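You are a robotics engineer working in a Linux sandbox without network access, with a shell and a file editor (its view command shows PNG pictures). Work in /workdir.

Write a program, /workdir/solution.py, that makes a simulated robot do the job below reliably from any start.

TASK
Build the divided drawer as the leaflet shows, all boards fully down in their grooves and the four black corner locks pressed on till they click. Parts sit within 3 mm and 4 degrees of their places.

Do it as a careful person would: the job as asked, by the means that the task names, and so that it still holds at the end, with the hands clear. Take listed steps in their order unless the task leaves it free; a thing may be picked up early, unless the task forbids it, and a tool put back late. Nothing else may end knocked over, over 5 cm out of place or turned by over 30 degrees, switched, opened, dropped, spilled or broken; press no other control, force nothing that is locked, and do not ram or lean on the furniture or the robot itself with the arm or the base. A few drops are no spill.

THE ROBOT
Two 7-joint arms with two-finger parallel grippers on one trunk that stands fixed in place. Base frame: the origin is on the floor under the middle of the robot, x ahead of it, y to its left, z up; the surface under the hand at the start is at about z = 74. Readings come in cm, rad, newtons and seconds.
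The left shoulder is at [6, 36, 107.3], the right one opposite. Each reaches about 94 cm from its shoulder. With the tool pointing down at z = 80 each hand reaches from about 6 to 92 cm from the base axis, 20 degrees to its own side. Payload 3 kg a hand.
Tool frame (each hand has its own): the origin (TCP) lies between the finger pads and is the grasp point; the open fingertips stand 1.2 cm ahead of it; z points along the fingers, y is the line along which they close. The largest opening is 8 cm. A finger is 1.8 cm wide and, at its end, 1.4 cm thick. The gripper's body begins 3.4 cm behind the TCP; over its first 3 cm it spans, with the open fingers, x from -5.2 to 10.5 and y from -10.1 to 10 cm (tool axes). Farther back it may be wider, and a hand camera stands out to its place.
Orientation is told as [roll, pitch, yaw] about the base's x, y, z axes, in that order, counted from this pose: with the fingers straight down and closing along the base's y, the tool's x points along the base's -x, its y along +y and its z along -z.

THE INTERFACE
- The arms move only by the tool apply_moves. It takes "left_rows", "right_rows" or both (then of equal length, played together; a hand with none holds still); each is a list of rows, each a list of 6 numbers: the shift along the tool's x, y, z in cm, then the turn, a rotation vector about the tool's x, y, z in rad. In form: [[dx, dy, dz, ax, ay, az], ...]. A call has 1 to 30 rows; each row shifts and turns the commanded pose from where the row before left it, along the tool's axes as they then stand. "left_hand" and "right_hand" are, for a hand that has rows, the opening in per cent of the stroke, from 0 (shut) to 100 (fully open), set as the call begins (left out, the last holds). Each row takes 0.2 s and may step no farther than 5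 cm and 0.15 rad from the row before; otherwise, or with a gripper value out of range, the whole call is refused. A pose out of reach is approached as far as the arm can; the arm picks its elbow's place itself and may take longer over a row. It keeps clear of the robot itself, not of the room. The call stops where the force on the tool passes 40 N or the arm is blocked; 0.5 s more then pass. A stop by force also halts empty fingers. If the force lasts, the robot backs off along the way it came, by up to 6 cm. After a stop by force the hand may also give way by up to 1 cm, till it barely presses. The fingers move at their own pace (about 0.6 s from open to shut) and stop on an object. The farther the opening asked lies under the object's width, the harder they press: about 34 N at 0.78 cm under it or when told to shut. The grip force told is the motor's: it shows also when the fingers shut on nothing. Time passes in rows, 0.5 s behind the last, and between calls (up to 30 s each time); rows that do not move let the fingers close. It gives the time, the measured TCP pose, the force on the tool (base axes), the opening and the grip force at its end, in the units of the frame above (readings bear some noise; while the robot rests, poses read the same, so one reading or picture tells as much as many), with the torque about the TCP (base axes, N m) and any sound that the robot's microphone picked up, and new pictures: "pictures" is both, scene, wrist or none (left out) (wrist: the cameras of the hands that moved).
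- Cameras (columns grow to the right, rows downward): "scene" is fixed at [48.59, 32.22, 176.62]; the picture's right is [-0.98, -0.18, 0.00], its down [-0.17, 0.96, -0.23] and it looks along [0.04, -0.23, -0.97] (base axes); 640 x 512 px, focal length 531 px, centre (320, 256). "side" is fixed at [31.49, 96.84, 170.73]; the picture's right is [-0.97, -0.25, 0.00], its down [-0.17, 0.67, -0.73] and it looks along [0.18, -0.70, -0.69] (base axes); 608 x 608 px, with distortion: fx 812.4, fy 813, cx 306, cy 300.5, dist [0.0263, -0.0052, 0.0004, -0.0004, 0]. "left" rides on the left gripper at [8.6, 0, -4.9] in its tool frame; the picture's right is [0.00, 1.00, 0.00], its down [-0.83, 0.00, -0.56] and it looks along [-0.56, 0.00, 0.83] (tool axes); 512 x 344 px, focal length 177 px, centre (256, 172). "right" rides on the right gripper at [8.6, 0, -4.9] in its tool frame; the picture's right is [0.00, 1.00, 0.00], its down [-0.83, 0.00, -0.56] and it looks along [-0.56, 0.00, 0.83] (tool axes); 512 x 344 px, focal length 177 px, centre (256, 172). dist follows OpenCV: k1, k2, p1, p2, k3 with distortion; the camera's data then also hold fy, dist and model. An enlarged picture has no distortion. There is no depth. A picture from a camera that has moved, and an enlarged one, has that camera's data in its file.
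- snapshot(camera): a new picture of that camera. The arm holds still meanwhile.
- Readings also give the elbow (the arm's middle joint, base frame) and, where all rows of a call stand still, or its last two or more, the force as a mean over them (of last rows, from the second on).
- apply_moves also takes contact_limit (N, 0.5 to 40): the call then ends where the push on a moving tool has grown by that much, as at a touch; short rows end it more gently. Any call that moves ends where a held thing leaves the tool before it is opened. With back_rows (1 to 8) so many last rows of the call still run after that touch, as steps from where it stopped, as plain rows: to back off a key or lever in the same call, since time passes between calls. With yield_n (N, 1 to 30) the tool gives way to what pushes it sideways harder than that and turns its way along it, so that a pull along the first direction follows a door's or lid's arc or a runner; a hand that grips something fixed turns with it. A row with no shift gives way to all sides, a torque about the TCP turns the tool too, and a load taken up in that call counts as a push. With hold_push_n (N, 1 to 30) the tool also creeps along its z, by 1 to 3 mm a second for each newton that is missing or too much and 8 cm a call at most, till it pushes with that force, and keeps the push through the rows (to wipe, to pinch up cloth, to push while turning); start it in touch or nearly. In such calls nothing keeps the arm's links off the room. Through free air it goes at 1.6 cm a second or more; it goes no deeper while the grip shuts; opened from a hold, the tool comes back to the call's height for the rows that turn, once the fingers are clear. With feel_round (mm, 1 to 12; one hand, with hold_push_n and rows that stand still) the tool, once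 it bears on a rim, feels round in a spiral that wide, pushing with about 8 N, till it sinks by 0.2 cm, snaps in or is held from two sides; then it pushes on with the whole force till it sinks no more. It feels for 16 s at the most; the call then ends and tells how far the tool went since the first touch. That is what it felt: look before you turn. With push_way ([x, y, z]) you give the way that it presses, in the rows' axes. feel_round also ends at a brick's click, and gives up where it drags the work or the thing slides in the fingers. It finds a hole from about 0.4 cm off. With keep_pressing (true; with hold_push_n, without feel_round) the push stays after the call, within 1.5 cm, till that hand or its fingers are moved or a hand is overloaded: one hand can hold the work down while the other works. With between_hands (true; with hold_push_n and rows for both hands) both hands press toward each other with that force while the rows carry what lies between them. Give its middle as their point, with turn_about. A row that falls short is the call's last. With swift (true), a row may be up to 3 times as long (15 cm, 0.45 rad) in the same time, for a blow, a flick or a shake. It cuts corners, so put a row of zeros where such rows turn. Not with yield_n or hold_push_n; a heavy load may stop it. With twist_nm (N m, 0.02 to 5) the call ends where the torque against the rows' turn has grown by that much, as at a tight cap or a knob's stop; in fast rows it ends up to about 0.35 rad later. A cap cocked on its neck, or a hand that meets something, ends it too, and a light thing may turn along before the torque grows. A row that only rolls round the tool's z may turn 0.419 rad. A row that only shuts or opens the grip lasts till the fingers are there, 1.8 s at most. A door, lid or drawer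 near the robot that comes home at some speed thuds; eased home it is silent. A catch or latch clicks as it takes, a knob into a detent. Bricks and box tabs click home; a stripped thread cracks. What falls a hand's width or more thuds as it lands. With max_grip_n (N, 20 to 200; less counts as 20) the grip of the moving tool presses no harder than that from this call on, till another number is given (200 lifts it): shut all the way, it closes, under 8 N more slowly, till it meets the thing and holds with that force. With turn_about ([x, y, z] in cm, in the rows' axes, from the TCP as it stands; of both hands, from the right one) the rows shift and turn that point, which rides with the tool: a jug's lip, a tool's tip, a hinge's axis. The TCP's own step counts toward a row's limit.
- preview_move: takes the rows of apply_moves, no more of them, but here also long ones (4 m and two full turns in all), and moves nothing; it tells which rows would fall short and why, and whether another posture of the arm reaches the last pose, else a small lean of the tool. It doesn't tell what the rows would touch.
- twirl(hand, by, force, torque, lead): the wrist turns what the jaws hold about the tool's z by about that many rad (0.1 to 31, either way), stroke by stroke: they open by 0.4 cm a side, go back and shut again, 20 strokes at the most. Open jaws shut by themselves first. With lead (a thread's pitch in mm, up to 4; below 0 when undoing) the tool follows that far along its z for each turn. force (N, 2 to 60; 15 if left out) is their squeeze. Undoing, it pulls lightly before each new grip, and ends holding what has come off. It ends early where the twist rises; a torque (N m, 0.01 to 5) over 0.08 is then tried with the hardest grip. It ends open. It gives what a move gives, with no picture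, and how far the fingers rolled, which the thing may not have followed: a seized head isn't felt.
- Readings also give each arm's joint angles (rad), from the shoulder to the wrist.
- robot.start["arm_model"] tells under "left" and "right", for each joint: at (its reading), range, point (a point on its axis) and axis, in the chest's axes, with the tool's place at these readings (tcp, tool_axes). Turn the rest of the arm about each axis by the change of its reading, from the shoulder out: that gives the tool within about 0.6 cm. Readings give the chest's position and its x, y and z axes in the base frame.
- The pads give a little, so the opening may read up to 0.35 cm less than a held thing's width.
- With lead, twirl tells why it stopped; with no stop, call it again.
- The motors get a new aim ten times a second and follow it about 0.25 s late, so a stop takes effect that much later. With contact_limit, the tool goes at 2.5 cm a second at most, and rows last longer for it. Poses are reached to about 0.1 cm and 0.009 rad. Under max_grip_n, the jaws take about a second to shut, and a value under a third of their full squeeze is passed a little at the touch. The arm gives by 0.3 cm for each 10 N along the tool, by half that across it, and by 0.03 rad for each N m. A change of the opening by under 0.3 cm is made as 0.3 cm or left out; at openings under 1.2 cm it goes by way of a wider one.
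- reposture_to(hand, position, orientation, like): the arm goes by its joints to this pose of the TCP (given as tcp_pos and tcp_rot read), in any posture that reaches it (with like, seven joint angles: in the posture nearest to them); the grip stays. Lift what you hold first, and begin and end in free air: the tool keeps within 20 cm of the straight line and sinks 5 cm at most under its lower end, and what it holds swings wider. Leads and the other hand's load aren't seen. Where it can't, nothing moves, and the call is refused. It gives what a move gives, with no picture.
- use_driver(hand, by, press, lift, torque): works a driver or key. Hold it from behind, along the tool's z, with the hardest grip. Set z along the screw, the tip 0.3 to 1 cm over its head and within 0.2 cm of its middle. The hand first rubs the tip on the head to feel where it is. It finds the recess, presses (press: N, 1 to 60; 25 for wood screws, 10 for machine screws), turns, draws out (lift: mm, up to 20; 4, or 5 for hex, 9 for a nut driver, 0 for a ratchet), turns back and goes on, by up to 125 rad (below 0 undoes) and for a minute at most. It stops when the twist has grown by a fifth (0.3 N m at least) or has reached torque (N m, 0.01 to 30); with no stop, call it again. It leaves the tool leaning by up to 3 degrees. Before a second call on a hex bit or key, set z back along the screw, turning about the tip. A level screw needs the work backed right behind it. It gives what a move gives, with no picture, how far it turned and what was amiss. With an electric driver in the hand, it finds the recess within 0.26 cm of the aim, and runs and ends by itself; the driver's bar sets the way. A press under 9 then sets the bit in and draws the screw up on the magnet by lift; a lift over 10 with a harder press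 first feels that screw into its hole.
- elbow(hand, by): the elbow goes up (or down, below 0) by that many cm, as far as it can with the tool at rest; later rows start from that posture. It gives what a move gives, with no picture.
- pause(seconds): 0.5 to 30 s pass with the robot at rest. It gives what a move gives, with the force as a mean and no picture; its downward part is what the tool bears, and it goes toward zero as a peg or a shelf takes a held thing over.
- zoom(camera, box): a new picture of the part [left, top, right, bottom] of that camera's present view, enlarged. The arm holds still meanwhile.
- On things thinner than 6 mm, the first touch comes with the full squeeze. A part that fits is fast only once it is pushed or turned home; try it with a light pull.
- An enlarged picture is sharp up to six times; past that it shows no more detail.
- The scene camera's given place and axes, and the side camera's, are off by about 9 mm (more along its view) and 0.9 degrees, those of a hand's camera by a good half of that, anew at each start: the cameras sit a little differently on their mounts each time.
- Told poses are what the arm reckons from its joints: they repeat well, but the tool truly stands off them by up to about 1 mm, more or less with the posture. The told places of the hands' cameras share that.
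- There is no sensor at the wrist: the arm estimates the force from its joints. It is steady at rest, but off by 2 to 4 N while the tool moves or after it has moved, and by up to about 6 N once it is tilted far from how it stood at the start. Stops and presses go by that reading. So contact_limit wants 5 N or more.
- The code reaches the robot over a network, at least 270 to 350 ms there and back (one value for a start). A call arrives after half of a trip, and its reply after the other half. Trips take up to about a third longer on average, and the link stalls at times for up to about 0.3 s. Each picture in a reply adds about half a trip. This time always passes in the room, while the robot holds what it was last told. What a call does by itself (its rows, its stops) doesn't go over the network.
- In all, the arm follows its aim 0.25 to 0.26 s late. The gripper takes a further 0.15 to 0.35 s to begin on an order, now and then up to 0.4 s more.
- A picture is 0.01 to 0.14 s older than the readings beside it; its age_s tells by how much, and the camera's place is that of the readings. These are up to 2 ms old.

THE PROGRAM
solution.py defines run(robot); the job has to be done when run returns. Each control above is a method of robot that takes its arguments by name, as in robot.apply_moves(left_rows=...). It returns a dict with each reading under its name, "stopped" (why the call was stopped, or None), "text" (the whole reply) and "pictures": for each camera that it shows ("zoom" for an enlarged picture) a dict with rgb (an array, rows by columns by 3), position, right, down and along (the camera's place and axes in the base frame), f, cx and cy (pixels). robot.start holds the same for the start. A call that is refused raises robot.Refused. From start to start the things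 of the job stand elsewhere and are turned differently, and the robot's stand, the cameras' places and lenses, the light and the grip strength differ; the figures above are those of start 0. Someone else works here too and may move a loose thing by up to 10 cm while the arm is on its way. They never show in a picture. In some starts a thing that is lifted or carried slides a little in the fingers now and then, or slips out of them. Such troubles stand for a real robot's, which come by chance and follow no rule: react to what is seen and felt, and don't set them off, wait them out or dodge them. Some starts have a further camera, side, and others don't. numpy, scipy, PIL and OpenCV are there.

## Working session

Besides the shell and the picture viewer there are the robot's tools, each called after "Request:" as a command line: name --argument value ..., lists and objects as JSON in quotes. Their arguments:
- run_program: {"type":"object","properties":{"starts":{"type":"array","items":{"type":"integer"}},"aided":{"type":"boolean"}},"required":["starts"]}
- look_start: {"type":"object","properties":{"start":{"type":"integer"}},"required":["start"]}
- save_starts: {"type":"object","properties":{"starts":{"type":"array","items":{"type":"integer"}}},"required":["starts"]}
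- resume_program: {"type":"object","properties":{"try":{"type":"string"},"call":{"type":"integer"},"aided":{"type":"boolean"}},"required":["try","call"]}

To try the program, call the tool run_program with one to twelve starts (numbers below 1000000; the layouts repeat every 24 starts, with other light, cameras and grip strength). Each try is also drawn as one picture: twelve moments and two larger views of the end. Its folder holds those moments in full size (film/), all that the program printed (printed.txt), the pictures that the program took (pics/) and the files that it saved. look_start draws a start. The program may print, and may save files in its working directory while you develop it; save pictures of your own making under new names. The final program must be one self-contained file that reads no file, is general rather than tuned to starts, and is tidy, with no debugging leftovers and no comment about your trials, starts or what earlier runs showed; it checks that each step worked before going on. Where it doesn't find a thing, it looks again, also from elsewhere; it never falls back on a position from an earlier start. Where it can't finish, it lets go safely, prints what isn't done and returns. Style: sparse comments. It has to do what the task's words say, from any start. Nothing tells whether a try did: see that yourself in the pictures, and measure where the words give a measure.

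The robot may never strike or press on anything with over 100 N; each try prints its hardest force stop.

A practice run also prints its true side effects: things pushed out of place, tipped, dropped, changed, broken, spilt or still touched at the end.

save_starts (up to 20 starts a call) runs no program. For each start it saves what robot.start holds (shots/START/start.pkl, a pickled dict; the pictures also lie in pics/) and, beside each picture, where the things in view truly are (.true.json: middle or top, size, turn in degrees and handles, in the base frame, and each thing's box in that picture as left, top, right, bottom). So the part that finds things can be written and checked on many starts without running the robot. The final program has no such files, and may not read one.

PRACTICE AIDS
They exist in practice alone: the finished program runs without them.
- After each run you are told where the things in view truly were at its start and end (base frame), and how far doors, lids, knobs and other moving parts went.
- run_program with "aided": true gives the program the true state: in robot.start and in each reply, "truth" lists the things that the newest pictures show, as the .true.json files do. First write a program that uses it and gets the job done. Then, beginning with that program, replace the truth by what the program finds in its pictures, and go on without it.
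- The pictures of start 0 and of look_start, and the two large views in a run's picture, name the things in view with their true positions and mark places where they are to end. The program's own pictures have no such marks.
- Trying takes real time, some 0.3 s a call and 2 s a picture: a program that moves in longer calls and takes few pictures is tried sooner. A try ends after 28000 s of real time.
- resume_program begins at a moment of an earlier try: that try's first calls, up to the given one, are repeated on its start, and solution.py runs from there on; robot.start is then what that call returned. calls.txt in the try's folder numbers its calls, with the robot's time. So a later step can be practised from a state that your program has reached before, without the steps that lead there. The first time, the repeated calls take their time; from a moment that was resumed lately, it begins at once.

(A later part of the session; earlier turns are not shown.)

Request:
run_program --starts '[0,2,8]' --aided true

```text
start 0: the program ran to its end; ended at 91 s after 45 calls; force stops 0; side effects: none; picture: runs/011_start0/film.png
truly, at the start (base frame, cm): drawer front middle [51.5, 36.0, 77.6], turned 180.0 degrees; drawer back middle [51.5, 30.4, 77.2], turned 180.0 degrees; long divider middle [51.5, 26.7, 76.8], turned 0.0 degrees; long divider middle [51.5, 23.3, 76.8], turned 0.0 degrees; long divider middle [51.3, -15.5, 76.8], turned 6.0 degrees; short divider middle [51.7, -19.0, 76.8], turned 6.0 degrees; short divider middle [52.0, -22.5, 76.8], turned 6.0 degrees; short divider middle [52.4, -25.9, 76.8], turned 6.0 degrees; corner lock middle [35.9, -21.5, 74.6], turned 112.0 degrees; corner lock middle [69.2, -13.1, 74.6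], turned 16.0 degrees; corner lock middle [60.4, -32.3, 74.6], turned -37.0 degrees; corner lock middle [71.3, -28.9, 74.6], turned -132.0 degrees; wide board holder middle [51.5, 29.2, 74.9], turned -90.0 degrees; narrow board holder middle [51.9, -20.7, 74.9], turned -84.0 degrees; blue valve middle [63.0, -38.5, 76.7], turned -90.0 degrees; drawer base middle [53.3, 3.6, 77.4], turned -90.0 degrees
truly, at the end (base frame, cm): drawer front middle [51.5, 36.0, 77.6], turned 180.0 degrees; drawer back middle [51.5, 30.4, 77.2], turned 180.0 degrees; long divider middle [51.5, 26.7, 76.8], turned 0.0 degrees; long divider middle [51.5, 23.3, 76.8], turned 0.0 degrees; long divider middle [51.3, -15.5, 76.8], turned 6.0 degrees; short divider middle [51.7, -19.0, 76.8], turned 6.0 degrees; short divider middle [52.0, -22.5, 76.8], turned 6.0 degrees; short divider middle [52.4, -25.9, 76.8], turned 6.0 degrees; corner lock middle [35.9, -21.5, 74.6], turned 112.0 degrees; corner lock middle [69.2, -13.1, 74.6], turned 16.0 degrees; corner lock middle [60.4, -32.3, 74.6], turned -37.0 degrees; corner lock middle [71.3, -28.9, 74.6], turned -132.0 degrees

start 2: the program ran to its end; ended at 86 s after 45 calls; force stops 0; side effects: none; picture: runs/011_start2/film.png
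truly, at the start (base frame, cm): drawer front middle [52.5, 34.7, 77.6], turned -179.0 degrees; drawer back middle [52.5, 29.1, 77.2], turned -179.0 degrees; long divider middle [52.6, 25.4, 76.8], turned 1.0 degrees; long divider middle [52.6, 22.0, 76.8], turned 1.0 degrees; long divider middle [51.5, -15.8, 76.8], turned -2.0 degrees; short divider middle [51.4, -19.3, 76.8], turned -2.0 degrees; short divider middle [51.3, -22.8, 76.8], turned -2.0 degrees; short divider middle [51.2, -26.3, 76.8], turned -2.0 degrees; corner lock middle [34.7, -20.8, 74.6], turned -47.0 degrees; corner lock middle [73.1, -22.0, 74.6], turned 87.0 degrees; corner lock middle [71.3, -27.7, 74.6], turned -36.0 degrees; corner lock middle [67.9, -20.9, 74.6], turned -29.0 degrees; wide board holder middle [52.5, 27.9, 74.9], turned -89.0 degrees; narrow board holder middle [51.3, -21.1, 74.9], turned -92.0 degrees; drawer base middle [53.3, 3.6, 77.4], turned -90.0 degrees; blue valve middle [63.0, -38.5, 76.7], turned -90.0 degrees
truly, at the end (base frame, cm): drawer front middle [52.5, 34.7, 77.6], turned -179.0 degrees; drawer back middle [52.5, 29.1, 77.2], turned -179.0 degrees; long divider middle [52.6, 25.4, 76.8], turned 1.0 degrees; long divider middle [52.6, 22.0, 76.8], turned 1.0 degrees; long divider middle [51.5, -15.8, 76.8], turned -2.0 degrees; short divider middle [51.4, -19.3, 76.8], turned -2.0 degrees; short divider middle [51.3, -22.8, 76.8], turned -2.0 degrees; short divider middle [51.2, -26.3, 76.8], turned -2.0 degrees; corner lock middle [34.7, -20.8, 74.6], turned -47.0 degrees; corner lock middle [73.1, -22.0, 74.6], turned 87.0 degrees; corner lock middle [71.3, -27.7, 74.6], turned -36.0 degrees; corner lock middle [67.9, -20.9, 74.6], turned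 -29.0 degrees

start 8: the program ran to its end; ended at 92 s after 45 calls; force stops 0; side effects: none; picture: runs/011_start8/film.png
truly, at the start (base frame, cm): drawer front middle [35.7, 29.9, 77.6], turned -136.0 degrees; drawer back middle [39.6, 25.9, 77.2], turned -136.0 degrees; long divider middle [42.2, 23.2, 76.8], turned 44.0 degrees; long divider middle [44.6, 20.8, 76.8], turned 44.0 degrees; long divider middle [70.8, -9.1, 76.8], turned 45.0 degrees; short divider middle [73.3, -11.6, 76.8], turned 45.0 degrees; short divider middle [75.8, -14.0, 76.8], turned 45.0 degrees; short divider middle [78.3, -16.5, 76.8], turned 45.0 degrees; corner lock middle [65.4, -25.8, 74.6], turned 127.0 degrees; corner lock middle [88.8, -4.8, 74.6], turned 93.0 degrees; corner lock middle [56.4, -14.9, 74.6], turned 82.0 degrees; corner lock middle [91.2, -12.0, 74.6], turned 12.0 degrees; narrow board holder middle [74.6, -12.8, 74.9], turned -45.0 degrees; wide board holder middle [40.5, 25.0, 74.9], turned -46.0 degrees; drawer base middle [59.9, 8.4, 77.4], turned -45.0 degrees; blue valve middle [96.6, -14.4, 76.7], turned -45.0 degrees
truly, at the end (base frame, cm): drawer front middle [35.7, 29.9, 77.6], turned -136.0 degrees; drawer back middle [39.6, 25.9, 77.2], turned -136.0 degrees; long divider middle [42.2, 23.2, 76.8], turned 44.0 degrees; long divider middle [44.6, 20.8, 76.8], turned 44.0 degrees; long divider middle [70.8, -9.1, 76.8], turned 45.0 degrees; short divider middle [73.3, -11.6, 76.8], turned 45.0 degrees; short divider middle [75.8, -14.0, 76.8], turned 45.0 degrees; short divider middle [78.3, -16.5, 76.8], turned 45.0 degrees; corner lock middle [65.4, -25.8, 74.6], turned 127.0 degrees; corner lock middle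 [88.8, -4.8, 74.6], turned 93.0 degrees; corner lock middle [56.4, -14.9, 74.6], turned 82.0 degrees; corner lock middle [91.2, -12.0, 74.6], turned 12.0 degrees; jack crank middle [20.4, 69.9, 72.5], turned to -0.0 degrees (shut 0.0, open 5400.0); jack table middle [30.4, 79.9, 75.0], slid to -0.0 (shut 0.0, open 30.0)
truly, parts that move: jack table slides from 0 (shut) to 300 (open) mm: -0 at the start, -0 to -0 on the way, -0 at the end; jack crank turns from 0 (shut) to 5400 (open) degrees: -0 at the start, -0 to -0 on the way, -0 at the end
```

```bash
cd /workdir; ls; ls src dev runs; wc -l src/*.py; cat src/a_geom.py
```

```text
dev
dump.py
pics
runs
shots
solution.py
src
start0
dev:
e1.py
e2.py
e3.py
e4.py
e5.py
e6.py
layouts.py
lib0.py
mont.py
reach.py

runs:
003_start1
004_start0
005_start0
006_start0
007_start0
008_start0
009_start0
011_start0
011_start2
011_start8

src:
a_geom.py
b_shapes.py
c_vision.py
   78 src/a_geom.py
  123 src/b_shapes.py
  220 src/c_vision.py
  421 total
"""Builds the divided drawer: front, back, long dividers, short dividers, corner locks.

Lengths are in cm. Poses are 4x4 matrices in the robot's base frame. The drawer's own frame lies on
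the table under the middle of its inside, with x from the front to the back.
"""
import itertools

import cv2
import numpy as np
from scipy import ndimage
from scipy.spatial.transform import Rotation

UP = np.array([0.0, 0.0, 1.0])


class Trouble(Exception):
    """A step could not be done."""


# ---------------------------------------------------------------- poses

def pose(rot=None, pos=(0, 0, 0)):
    T = np.eye(4)
    if rot is not None:
        T[:3, :3] = rot
    T[:3, 3] = pos
    return T


def turn(vector):
    return cv2.Rodrigues(np.array(vector, float))[0]


def planar(x, y, z=0.0, yaw=0.0):
    return pose(turn([0, 0, yaw]), (x, y, z))


def twist(v):
    return pose(turn(v[3:]), v[:3])


def untwist(T):
    return np.r_[T[:3, 3], Rotation.from_matrix(T[:3, :3]).as_rotvec()]


def inv(T):
    return pose(T[:3, :3].T, -T[:3, :3].T @ T[:3, 3])


def apply(T, points):
    return np.asarray(points, float) @ T[:3, :3].T + T[:3, 3]


def shifted(T, by):
    return pose(T[:3, :3], T[:3, 3] + by)


def raised(T, height):
    return shifted(T, UP * height)


def heading(T):
    return np.arctan2(T[1, 0], T[0, 0])


def levelled(T, z):
    return planar(T[0, 3], T[1, 3], z, heading(T))


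def wrap(angle):
    return (angle + np.pi) % (2 * np.pi) - np.pi


def tool_pose(pos, yaw=0.0, tilt=0.0):
    """Fingers down, turned by yaw; a positive tilt raises the camera."""
    return pose(turn([0, 0, yaw]) @ turn([0, tilt, 0]) @ np.diag([-1.0, 1.0, -1.0]), pos)
```

```bash
cd /workdir; cat src/b_shapes.py; cat src/c_vision.py
```

```text
# ---------------------------------------------------------------- shapes of the parts

class Shape:
    """Sharp edges, for finding a thing in pictures, and boxes that fill it."""

    def __init__(self, edges=(), boxes=()):
        self.edges = np.array(edges, float).reshape(-1, 2, 3)
        self.boxes = np.sort(np.array(boxes, float).reshape(-1, 2, 3), axis=1)
        self._samples = None

    def __add__(self, other):
        return Shape(np.r_[self.edges, other.edges], np.r_[self.boxes, other.boxes])

    def at(self, T):
        return Shape(apply(T, self.edges), apply(T, self.boxes))

    def samples(self):
        """Points along the edges, their directions and their edges' numbers."""
        if self._samples is None:
            span = self.edges[:, 1] - self.edges[:, 0]
            length = np.linalg.norm(span, axis=1)
            count = np.maximum(1, (length / 0.1).astype(int))
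            ids = np.repeat(np.arange(len(count)), count)
            along = np.concatenate([(np.arange(n) + 0.5) / n for n in count])
            inner = (np.minimum(along, 1 - along) * length[ids] > 0.1) | (abs(along - 0.5) < 0.26)
            ids, along = ids[inner], along[inner]
            self._samples = self.edges[ids, 0] + span[ids] * along[:, None], span[ids] / length[ids, None], ids
        return self._samples


def outline(corners, z):
    return [[(*a, z), (*b, z)] for a, b in zip(corners, corners[1:] + corners[:1])]


def uprights(corners, z0, z1):
    return [[(*c, z0), (*c, z1)] for c in corners]


def block(x0, x1, y0, y1, z0, z1):
    corners = [(x0, y0), (x1, y0), (x1, y1), (x0, y1)]
    return Shape(outline(corners, z1) + uprights(corners, z0, z1), [[(x0, y0, z0), (x1, y1, z1)]])


def grooved(x0, x1, plain, face, z0, z1, grooves):
    """An upright board along x, with grooves (middle, width, mouth, foot, depth) in its face at y = face."""
    inward = np.sign(plain - face)
    top, lips, boxes, start = [(x0, plain), (x0, face)], [], [], x0
    for middle, width, mouth, foot, depth in sorted(grooves):
        y = face + inward * depth
        top += [(middle - mouth / 2, face), (middle - foot / 2, y), (middle + foot / 2, y), (middle + mouth / 2, face)]
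        lips += [(middle - width / 2, face), (middle + width / 2, face)]
        boxes += [[(start, plain, z0), (middle - width / 2, face, z1)],
                  [(middle - width, plain, z0), (middle + width, y, z1)]]
        start = middle + width / 2
    top += [(x1, face), (x1, plain)]
    boxes.append([(start, plain, z0), (x1, face, z1)])
    ends = [(x0, plain), (x0, face), (x1, face), (x1, plain)]
    return Shape(outline(top, z1) + uprights(lips, z0 + 0.3, z1 - 0.4) + uprights(ends, z0 + 0.3, z1), boxes)


FLOOR, RIM = 0.8, 6.2
CROSSINGS, LANES = (-5.6, 0.0, 5.6), (-6.6, 0.0, 6.6)
STUDS = ((11.8, 14.05), (11.8, -14.05), (-10.8, 13.8), (-10.8, -13.8))
LOCK_RADIUS, LOCK_HEIGHT = 1.1, 1.3


def narrow_grooves(places):
    return [(x, 0.7, 0.94, 0.94, 0.4) for x in places]


def base_shape():
    shape = Shape([[(x, -13.2, FLOOR), (x, 13.2, FLOOR)] for x in (-11.2, 13.6)],
                  [[(-11.2, -13.2, 0), (13.6, 13.2, FLOOR)]])
    for s in (-1, 1):
        shape += grooved(-11.2, 13.6, s * 14.4, s * 13.2, 0, RIM, narrow_grooves(CROSSINGS) + [(11.8, 1.3, 1.54, 1.54, 0.4)])
        stops = (-11.2, -5.95, -5.25, -0.35, 0.35, 5.25, 5.95, 11.15, 12.45, 13.6)
        shape += Shape([[(a, s * 13.2, FLOOR), (b, s * 13.2, FLOOR)] for a, b in zip(stops[::2], stops[1::2])])
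        y = s * 13.8
        tail = [(-11.2, y - 0.25), (-12.1, y - 0.55), (-12.1, y + 0.55), (-11.2, y + 0.25)]
        shape += Shape(uprights(tail[1:3], 0.3, RIM - 0.4), [[(-12.1, y - 0.3, 0), (-11.2, y + 0.3, RIM - 0.3)]])
    return shape


def long_divider_shape():
    shape = Shape(boxes=[[(-13.5, -0.3, 0), (13.5, 0.3, 2.3)]])
    stops = [-13.5] + [x + d for x in LANES for d in (-0.35, 0.35)] + [13.5]
    for a, b in zip(stops[::2], stops[1::2]):
        left, right = a + 0.12 * (a > -13), b - 0.12 * (b < 13)
        shape += Shape(outline([(left, -0.3), (right, -0.3), (right, 0.3), (left, 0.3)], 4.6)
                       + uprights([(a, -0.3), (b, -0.3), (b, 0.3), (a, 0.3)], 2.3, 4.3),
                       [[(a, -0.3, 0), (b, 0.3, 4.6)]])
    return shape


class Kind:
    """A sort of board. Its frame lies at the middle of its foot, with x along it."""

    def __init__(self, name, length, thickness, height, shape):
        self.name, self.length, self.thickness, self.height, self.shape = name, length, thickness, height, shape


BASE = base_shape()
FRONT = Kind("front", 31.2, 1.8, 6.2, grooved(
    -15.6, 15.6, 0.9, -0.9, 0, 6.2, narrow_grooves(LANES) + [(x, 0.6, 0.6, 1.25, 0.95) for x in (-13.8, 13.8)])
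    + Shape(boxes=[[(-0.9, 0.9, 2.2), (0.9, 2.8, 4.0)]]))
BACK = Kind("back", 27.0, 1.2, 5.4, grooved(-13.5, 13.5, -0.6, 0.6, 0, 5.4, narrow_grooves(LANES)))
LONG = Kind("long divider", 27.0, 0.6, 4.6, long_divider_shape())
SHORT = Kind("short divider", 23.0, 0.6, 4.6, block(-11.5, 11.5, -0.3, 0.3, 0, 4.6))

SHELF = 0.5
WIDE_SLOTS = ((FRONT, 5.85), (BACK, 1.15), (LONG, -2.55), (LONG, -5.95))
NARROW_SLOTS = ((LONG, 5.25), (SHORT, 1.75), (SHORT, -1.75), (SHORT, -5.25))


def holder_shape(slots, half_x, half_y):
    shape = block(-half_x, half_x, -half_y, half_y, 0, SHELF)
    stops = [-half_y] + sorted(y + s * (kind.thickness / 2 + 0.05) for kind, y in slots for s in (-1, 1)) + [half_y]
    for s in (-1, 1):
        for a, b in zip(stops[::2], stops[1::2]):
            shape += block(s * (half_x - 1.8), s * half_x, a, b, SHELF, 1.9)
    return shape


# ---------------------------------------------------------------- fitting shapes to pictures

class Lens:
    """How a camera truly sits against its told place."""

    def __init__(self, shift, angle):
        self.T = np.eye(4)
        self.home = np.eye(4)
        self.sigma = np.repeat([shift, angle], 3)


class Body:
    """A shape at a pose; sigma tells how far each of its six freedoms may lie from where it began."""

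    def __init__(self, shape, T, sigma=None):
        self.shape, self.T, self.home = shape, T.copy(), T.copy()
        self.sigma = None if sigma is None else np.array(sigma, float)


class View:
    def __init__(self, picture, lens, blockers=()):
        self.rgb = np.asarray(picture["rgb"])
        self.f, self.cx, self.cy = picture["f"], picture["cx"] - 0.5, picture["cy"] - 0.5
        if picture.get("dist") is not None:
            K = np.array([[self.f, 0, self.cx], [0, picture.get("fy", self.f), self.cy], [0, 0, 1]])
            plain = np.array([[self.f, 0, self.cx], [0, self.f, self.cy], [0, 0, 1]])
            self.rgb = cv2.undistort(self.rgb, K, np.array(picture["dist"], float), None, plain)
        self.height, self.width = self.rgb.shape[:2]
        self.tone = cv2.GaussianBlur(np.log(self.rgb.astype(np.float32) + 40), (0, 0), 0.7)
        axes = np.array([picture["right"], picture["down"], picture["along"]]).T
        self.told = pose(Rotation.from_matrix(axes).as_matrix(), picture["position"])
        self.lens, self.blockers = lens, list(blockers)

    @property
    def T(self):
        return self.told @ self.lens.T

    def project(self, points):
        q = apply(inv(self.T), points)
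        depth = np.maximum(q[..., 2:], 1e-3)
        return q[..., :2] / depth * self.f + (self.cx, self.cy), q

    def shows(self, points, border=3):
        uv, q = self.project(points)
        return ((q[..., 2] > 1) & (uv[..., 0] > border) & (uv[..., 0] < self.width - 1 - border)
                & (uv[..., 1] > border) & (uv[..., 1] < self.height - 1 - border))

    def onto(self, uv, z):
        """Where the rays through these pixels meet the level z."""
        uv = np.asarray(uv, float)
        rays = np.concatenate([(uv - (self.cx, self.cy)) / self.f, np.ones(uv.shape[:-1] + (1,))], -1) @ self.T[:3, :3].T
        return self.T[:3, 3] + rays * ((z - self.T[2, 3]) / rays[..., 2:])

    def sample(self, uv, image=None):
        uv = np.asarray(uv, np.float32)
        flat = uv.reshape(-1, 2)
        grid = np.pad(flat, ((0, -len(flat) % 1024), (0, 0))).reshape(-1, 1024, 2)
        out = cv2.remap(self.tone if image is None else image, grid, None, cv2.INTER_LINEAR, borderMode=cv2.BORDER_REPLICATE)
        return out.reshape(grid.shape[0] * 1024, -1)[:len(flat)].reshape(uv.shape[:-1] + (-1,))


def hidden(points, eye, bodies):
    covered = np.zeros(len(points), bool)
    for body in bodies:
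        if not len(body.shape.boxes) or not len(points):
            continue
        back = inv(body.T)
        p = apply(back, points).astype(np.float32)
        ray = apply(back, eye).astype(np.float32) - p
        ray[abs(ray) < 1e-6] = 1e-6
        boxes = (body.shape.boxes + [[0.02], [-0.02]]).astype(np.float32)
        enter, leave = np.float32(0), np.float32(1)
        for k in range(3):
            a, b = ((boxes[None, :, side, k] - p[:, k, None]) / ray[:, k, None] for side in (0, 1))
            enter, leave = np.maximum(enter, np.minimum(a, b)), np.minimum(leave, np.maximum(a, b))
        covered |= (enter < leave).any(1)
    return covered


class Marks:
    """The points on a body's edges that a view shows."""

    def __init__(self, view, body, others=(), spacing=5.0):
        self.view, self.body = view, body
        points, along, ids = body.shape.samples()
        world = apply(body.T, points)
        keep = np.flatnonzero(view.shows(world))
        if len(keep):
            uv = view.project(world[keep])[0]
            step = np.r_[0, np.minimum(np.linalg.norm(np.diff(uv, axis=0), axis=1), spacing)]
            cell = np.cumsum(step) // spacing + ids[keep] * 1e6
            first = np.flatnonzero(np.r_[True, np.diff(cell) != 0])
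            keep = keep[(first + np.r_[first[1:], len(keep)] - 1) // 2]
            ahead = view.project(apply(body.T, points[keep] + along[keep] * 0.1))[0] - view.project(world[keep])[0]
            length = np.linalg.norm(np.diff(body.shape.edges, axis=1)[ids[keep], 0], axis=1)
            keep = keep[np.linalg.norm(ahead, axis=1) * length * 10 > 3.5]
            keep = keep[~hidden(world[keep], view.T[:3, 3], [body, *others, *view.blockers])]
        self.points, self.along, self.ids = points[keep], along[keep], ids[keep]

    def __len__(self):
        return len(self.points)

    def place(self, T=None):
        """Pixels, normals in the picture and camera coordinates."""
        T = self.body.T if T is None else T
        uv, q = self.view.project(apply(T, self.points))
        d = self.view.project(apply(T, self.points + self.along * 0.02))[0] - uv
        d /= np.linalg.norm(d, axis=1, keepdims=True) + 1e-9
        return uv, np.c_[-d[:, 1], d[:, 0]], q

    def profiles(self, reach):
        """Edge strength across each mark, in steps of half a pixel out to reach pixels."""
        uv, normal, _ = self.place()
        offsets = np.arange(-2 * reach - 2, 2 * reach + 3) / 2
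        tangent = np.c_[normal[:, 1], -normal[:, 0]]
        line = uv[:, None] + normal[:, None] * offsets[:, None]
        strip = sum(self.view.sample(line + k * tangent[:, None]) for k in (-1.4, 0, 1.4)) / 3
        slope = (strip[:, 3:-1] - strip[:, 1:-3]) + (strip[:, 4:] - strip[:, :-4]) / 2
        grey = slope.mean(2, keepdims=True)
        return np.sqrt(grey[..., 0] ** 2 + 3 * ((slope - grey) ** 2).sum(2)) / 2

    def match(self, reach):
        """Finds the likeliest edge near each mark."""
        uv, self.normal, _ = self.place()
        span = int(np.ceil(reach)) + 1
        strength = self.profiles(span)
        offsets = np.arange(-2 * span + 1, 2 * span) / 2
        before, here, after = strength[:, :-2], strength[:, 1:-1], strength[:, 2:]
        peak = (here >= before) & (here > after) & (here > 0.012) & (abs(offsets) <= reach)
        merit = peak * here / (here + 0.05) * np.exp(-0.5 * (offsets / (0.6 * reach)) ** 2)
        rows, best = np.arange(len(uv)), merit.argmax(1)
        a, b, c = before[rows, best], here[rows, best], after[rows, best]
        offset = offsets[best] + 0.25 * (a - c) / np.minimum(a - 2 * b + c, -1e-9)
        found = merit[rows, best] > 0
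        self.weight = found * b / (b + 0.03)
        self.found = uv + self.normal * np.where(found, offset, 0)[:, None]

    def residuals(self):
        uv, _, q = self.place()
        pull = self.view.f / q[:, 2:] * np.c_[self.normal, -(self.normal * q[:, :2]).sum(1) / q[:, 2]]
        own = pull @ (self.view.T[:3, :3].T @ self.body.T[:3, :3])
        return (((uv - self.found) * self.normal).sum(1),
                np.c_[own, np.cross(self.points, own)], -np.c_[pull, np.cross(q, pull)])

    def support(self, within=1.0):
        """How well each mark lies on an edge, from 0 to 1."""
        self.match(3.0)
        return self.weight * np.exp(-0.5 * (self.residuals()[0] / within) ** 2)


def mark(views, bodies, others=()):
    marks = [Marks(v, b, [o for o in [*bodies, *others] if o is not b]) for v in views for b in bodies]
    return [m for m in marks if len(m)]


def fit(views, bodies, others=(), lenses=(), reach=(0.3, 0.2, 0.12, 0.06)):
    """Draws bodies (and lenses) onto the edges that lie within each reach in turn. Returns the share of marks on an edge."""
    free = [b for b in bodies if b.sigma is not None] + list(lenses)
    slot = {id(thing): slice(6 * i, 6 * i + 6) for i, thing in enumerate(free)}
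    marks = []
    for stage, width in enumerate(reach):
        if stage % 2 == 0:
            marks = mark(views, bodies, others)
        if not marks:
            return 0.0
        for m in marks:
            m.reach = float(np.clip(width * m.view.f / np.median(m.place()[2][:, 2]), 1.5, 40))
            m.match(m.reach)
        for _ in range(3):
            H, g = np.zeros((6 * len(free),) * 2), np.zeros(6 * len(free))
            for thing in free:
                s = slot[id(thing)]
                H[s, s] += np.diag(thing.sigma ** -2.0)
                g[s] += untwist(inv(thing.home) @ thing.T) / thing.sigma ** 2
            for m in marks:
                r, by_body, by_lens = m.residuals()
                J = np.zeros((len(r), len(g)))
                for thing, part in ((m.body, by_body), (m.view.lens, by_lens)):
                    if id(thing) in slot:
                        J[:, slot[id(thing)]] = part
                crowd = np.bincount(m.ids)[m.ids]
                w = m.weight / (1 + (r / (0.35 * m.reach)) ** 2) ** 2 / (0.3 + 0.05 * crowd)
                H += J.T @ (J * w[:, None])
                g += J.T @ (w * r)
            step = -np.linalg.solve(H, g)
            for thing in free:
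                thing.T = thing.T @ twist(step[slot[id(thing)]])
    spread = np.sqrt(np.diag(np.linalg.inv(H)))
    for thing in free:
        thing.spread = spread[slot[id(thing)]]
    return agreement(marks)


def agreement(marks):
    if not marks:
        return 0.0
    return float(np.concatenate([m.support(max(0.8, m.view.f / 600)) for m in marks]).mean())


def sweep(views, body, steps, others=()):
    """Moves a body by the best of all combinations of steps, given as {freedom: values}."""
    moves = np.zeros((int(np.prod([len(v) for v in steps.values()])), 6), np.float32)
    moves[:, list(steps)] = list(itertools.product(*steps.values()))
    total = np.zeros(len(moves))
    for m in mark(views, [body], others):
        m.normal, m.found = m.place()[1], m.place()[0]
        J = m.residuals()[1].astype(np.float32)
        reach = int(min((abs(J) @ abs(moves).max(0)).max(), 120)) + 2
        strength = m.profiles(reach)
        peaks = (strength >= ndimage.maximum_filter1d(strength, 5, axis=1)) * strength / (strength + 0.05)
        grain = max(np.ptp(v) / max(len(v) - 1, 1) * np.median(abs(J[:, k]).max()) for k, v in steps.items())
        radius = max(2, int(grain))
        field = ndimage.grey_dilation(peaks, structure=-(np.arange(-radius, radius + 1)[None] / (radius + 1.0)) ** 2)
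        weight = 1 / np.sqrt(np.bincount(m.ids)[m.ids])
        for start in range(0, len(moves), 2000):
            at = np.clip(np.rint(2 * (moves[start:start + 2000] @ J.T + reach)).astype(int), 0, field.shape[1] - 1)
            total[start:start + 2000] += field[np.arange(len(m)), at] @ weight
    body.T = body.T @ twist(moves[total.argmax()])
```

```bash
cd /workdir; cat dev/lib0.py; cat dev/e6.py; cat dev/layouts.py; cat dev/mont.py; cat dev/reach.py
```

```text
import numpy as np, pickle, cv2
from scipy.spatial.transform import Rotation as Rot
R0=np.diag([-1.,1,-1])
def rpy(r,p,y): return Rot.from_euler('xyz',[r,p,y]).as_matrix()@R0
class Bot:
    def __init__(s,robot):
        s.r=robot; s.last=robot.start; s.log=[]
    def pose(s,h):
        return np.array(s.last[h+'_tcp_pos']),rpy(*s.last[h+'_tcp_rot'])
    def rows(s,p0,Ra,p1,Rb,step=4.0,turn=0.13):
        w=Rot.from_matrix(Ra.T@Rb).as_rotvec()
        n=int(max(1,np.ceil(np.linalg.norm(p1-p0)/step),np.ceil(np.linalg.norm(w)/turn)))
        out=[];R=Ra
        for i in range(n):
            out.append([*map(float,R.T@(p1-p0)/n),*map(float,w/n)]); R=R@Rot.from_rotvec(w/n).as_matrix()
        return out
    def go(s,h,p,R=None,grip=None,step=4.0,turn=0.13,**kw):
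        p0,Ra=s.pose(h)
        R=Ra if R is None else R
        rows=s.rows(p0,Ra,np.array(p,float),R,step,turn)
        for i in range(0,len(rows),30):
            a={h+'_rows':rows[i:i+30]}
            if grip is not None: a[h+'_hand']=grip
            s.last=s.r.apply_moves(**a,**kw)
            if s.last['stopped']: print('STOP',s.last['stopped']); break
        p1,Rb=s.pose(h)
        print(h,'go',np.round(p,2),'err',np.round(p1-p,2),np.round(Rot.from_matrix(Rb@R.T).as_rotvec(),4),'F',s.last[h+'_wrist_force'],'gap',s.last[h+'_finger_gap'],'q',s.last[h+'_joint angles'])
        return s.last
    def snap(s,c,tag=''):
        r=s.r.snapshot(camera=c); p=r['pictures'][c]; s.keep(p,c,tag,r); return p
    def keep(s,p,c,tag,r):
        s.log.append(dict(p,cam=c,tag=tag,truth=r.get('truth'),read={k:v for k,v in s.last.items() if k not in('pictures','text','truth')}))
    def zoom_at(s,c,full,P,k=6,tag=''):
        d=np.array(P)-full['position']; z=d@full['along']
        u=full['cx']+full['f']*(d@full['right'])/z; v=full['cy']+full['f']*(d@full['down'])/z
        H,W=full['rgb'].shape[:2]; w,h=W/k,H/k
        l=np.clip(u-w/2,0,W-w); t=np.clip(v-h/2,0,H-h)
        r=s.r.zoom(camera=c,box=[float(l),float(t),float(l+w),float(t+h)]); p=r['pictures']['zoom']; s.keep(p,c,tag,r); return p
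    def save(s): pickle.dump(s.log,open('log.pkl','wb'))
def run(robot):
    b=Bot(robot)
    T=[t for t in robot.start['truth'] if t['name']=='drawer base']
    for h,s in(('left',1),('right',-1)):
        p=b.pose(h)[0]; b.go(h,[p[0]-8,p[1],112]); b.go(h,[38,s*45,112],rpy(0,0,s*.4)); b.go(h,[12,s*69,112],rpy(0,0,s*1.2))
    r=robot.snapshot(camera='scene'); b.keep(r['pictures']['scene'],'scene','park',r)
    t=[t for t in r['truth']+T if t['name']=='drawer base'][0]
    a=np.radians(t['yaw']+90); Rz=Rot.from_euler('z',a).as_matrix(); O=np.array([*t['centre'][:2],74])-Rz@[.75,0,0]
    for h,s in(('left',1),('right',-1)):
        if np.hypot(O[0]-6,O[1]-s*36)>80: continue
        b.go(h,[38,s*45,112],rpy(0,0,s*.4))
        for loc,yaw,tilt in(([-4,0,28],0,0),([-4,s*8,20],-s*1.57,.0),([-6,0,24],-s*2.9,.3),([-10,s*6,15],0,.35),([-4,s*22,20],0,.3)):
            R=rpy(0,tilt,a+yaw); p=O+Rz@loc
            b.go(h,p,R); b.last=robot.apply_moves(**{h+'_rows':[[0]*6]*2},pictures='wrist'); b.keep(b.last['pictures'][h],h,'cal',b.last)
            if loc[2]==15:
                f=b.log[-1]
                for P in([-11,s*13.8,6],[11,s*13.8,6],[0,s*13.8,6]): b.zoom_at(h,f,O+Rz@P,5,'det')
            if loc[1]*s==22:
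                f=b.log[-1]
                for P in([-11,s*30,6],[-11,s*22,6],[-5,s*25,6]): b.zoom_at(h,f,O+Rz@P,3,'det')
        b.go(h,[38,s*45,112],rpy(0,0,s*.4)); b.go(h,[12,s*69,112],rpy(0,0,s*1.2))
    b.save()
import json,glob,numpy as np
def layout(s):
    s%=24
    th={}
    for f in glob.glob(f'/workdir/shots/{s}/pics/*.true.json'):
        for t in json.load(open(f))['things']: th[(t['name'],tuple(t['centre']))]=t
    T=list(th.values())
    if s%24==12: T.append(dict(name='drawer base',centre=[73.25,3.6,77.4],yaw=-90.))
    if s%24==19: T.append(dict(name='drawer base',centre=[48.25,-1.4,77.4],yaw=-90.))
    b=[t for t in T if t['name']=='drawer base'][0]
    a=np.radians(b['yaw']+90); O=np.array(b['centre'][:2])-0.75*np.array([np.cos(a),np.sin(a)])
    return O,a,T
import sys,pickle
from PIL import Image
def mont(ims,cols,out,scale=1):
    w=max(i.width for i in ims);h=max(i.height for i in ims)
    rows=(len(ims)+cols-1)//cols
    im=Image.new('RGB',(w*cols,h*rows))
    for k,i in enumerate(ims): im.paste(i,((k%cols)*w,(k//cols)*h))
    if scale!=1: im=im.resize((int(im.width*scale),int(im.height*scale)),Image.LANCZOS)
    im.save(out)
if __name__=='__main__':
    L=pickle.load(open(sys.argv[1]+'/log.pkl','rb'))
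    idx=eval(sys.argv[2]); mont([Image.fromarray(L[i]['rgb']) for i in idx],int(sys.argv[3]),sys.argv[4],float(sys.argv[5]) if len(sys.argv)>5 else 1)
import sys; sys.path.insert(0,'dev')
from layouts import *
from lib0 import rpy
S={'L':np.array([6,36,107.3]),'R':np.array([6,-36,107.3])}
def marg(h,p,R):
    z=R[:,2]; d=np.array(p)-20.7*z-S[h]; a=d@z; r=np.sqrt(d@d-a*a)
    return 71.9-np.hypot(a,r-8.8)
def best(h,c,yaw,tc,tyaw,offs,z0,z1,sym,tilts):
    out=[]
    for flip in(0,np.pi):
      for tf in([0,np.pi] if sym else [0]):
        for t in tilts:
          for o in offs:
            m=[]
            for cc,y,zs in((c,yaw+flip,(z0,z0+8)),(tc,tyaw+flip+tf,(z1,z1+7))):
                for z in zs:
                    u=np.array([np.cos(y),np.sin(y)]); m.append(marg(h,[*(cc+o*u),z],rpy(0,np.radians(t),y)))
            out.append((round(min(m),1),h,int(np.degrees(flip)),int(np.degrees(tf)),t,o))
    return max(out)
for s in range(24):
    O,a,T=layout(s); Rz=np.array([[np.cos(a),-np.sin(a)],[np.sin(a),np.cos(a)]])
    o=f'{s} {O.round(0)} '
    def rep(n,t,tc,tyaw,offs,sym,dy=0):
        c=np.array(t['centre'][:2]); y=np.radians(t['yaw'])+dy
        b0=max(best(h,c,y,O+Rz@tc,tyaw,offs[:2],79,79,sym,[0]) for h in 'LR')
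        if b0[0]>1.5: return ''
        b=max(best(h,c,y,O+Rz@tc,tyaw,offs,79,79,sym,range(-15,30,5)) for h in 'LR')
        return f' {n}:{b0[0]}->{[float(v) if not isinstance(v,str) else v for v in b]}'
    g=lambda n:[t for t in T if t['name']==n]
    o+=rep('front',g('drawer front')[0],[-12.1,0],a+np.pi/2,[0,3.3,-3.3],False,np.pi)
    o+=rep('back',g('drawer back')[0],[11.8,0],a+np.pi/2,[3.3,-3.3,5,-5],False,np.pi)
    for t,x in zip(sorted(g('long divider'),key=lambda t:-t['centre'][1]),(5.6,0,-5.6)): o+=rep('long',t,[x,0],a+np.pi/2,[3.3,-3.3],True)
    for t,x in zip(sorted(g('short divider'),key=lambda t:-t['centre'][1]),(6.6,0,-6.6)): o+=rep('short',t,[0,x],a,[2.8,-2.8],True)
    def lk(h,p,z):
        d=p-S[h][:2]; y=np.arctan2(d[1],d[0])+np.pi
        return [round(float(marg(h,[*p,z],rpy(0,np.radians(t),y))),1) for t in(0,20,35)]
    for t in g('corner lock'):
        m=max(lk(h,np.array(t['centre'][:2]),75.3) for h in 'LR')
        if m[0]<1: o+=f' lock{m}'
    for x,y in((11.8,14.1),(11.8,-14.1)):
        m=max(lk(h,O+Rz@[x,y],81.5) for h in 'LR')
        if m[0]<1: o+=f' stud{m}'
    print(o)
```

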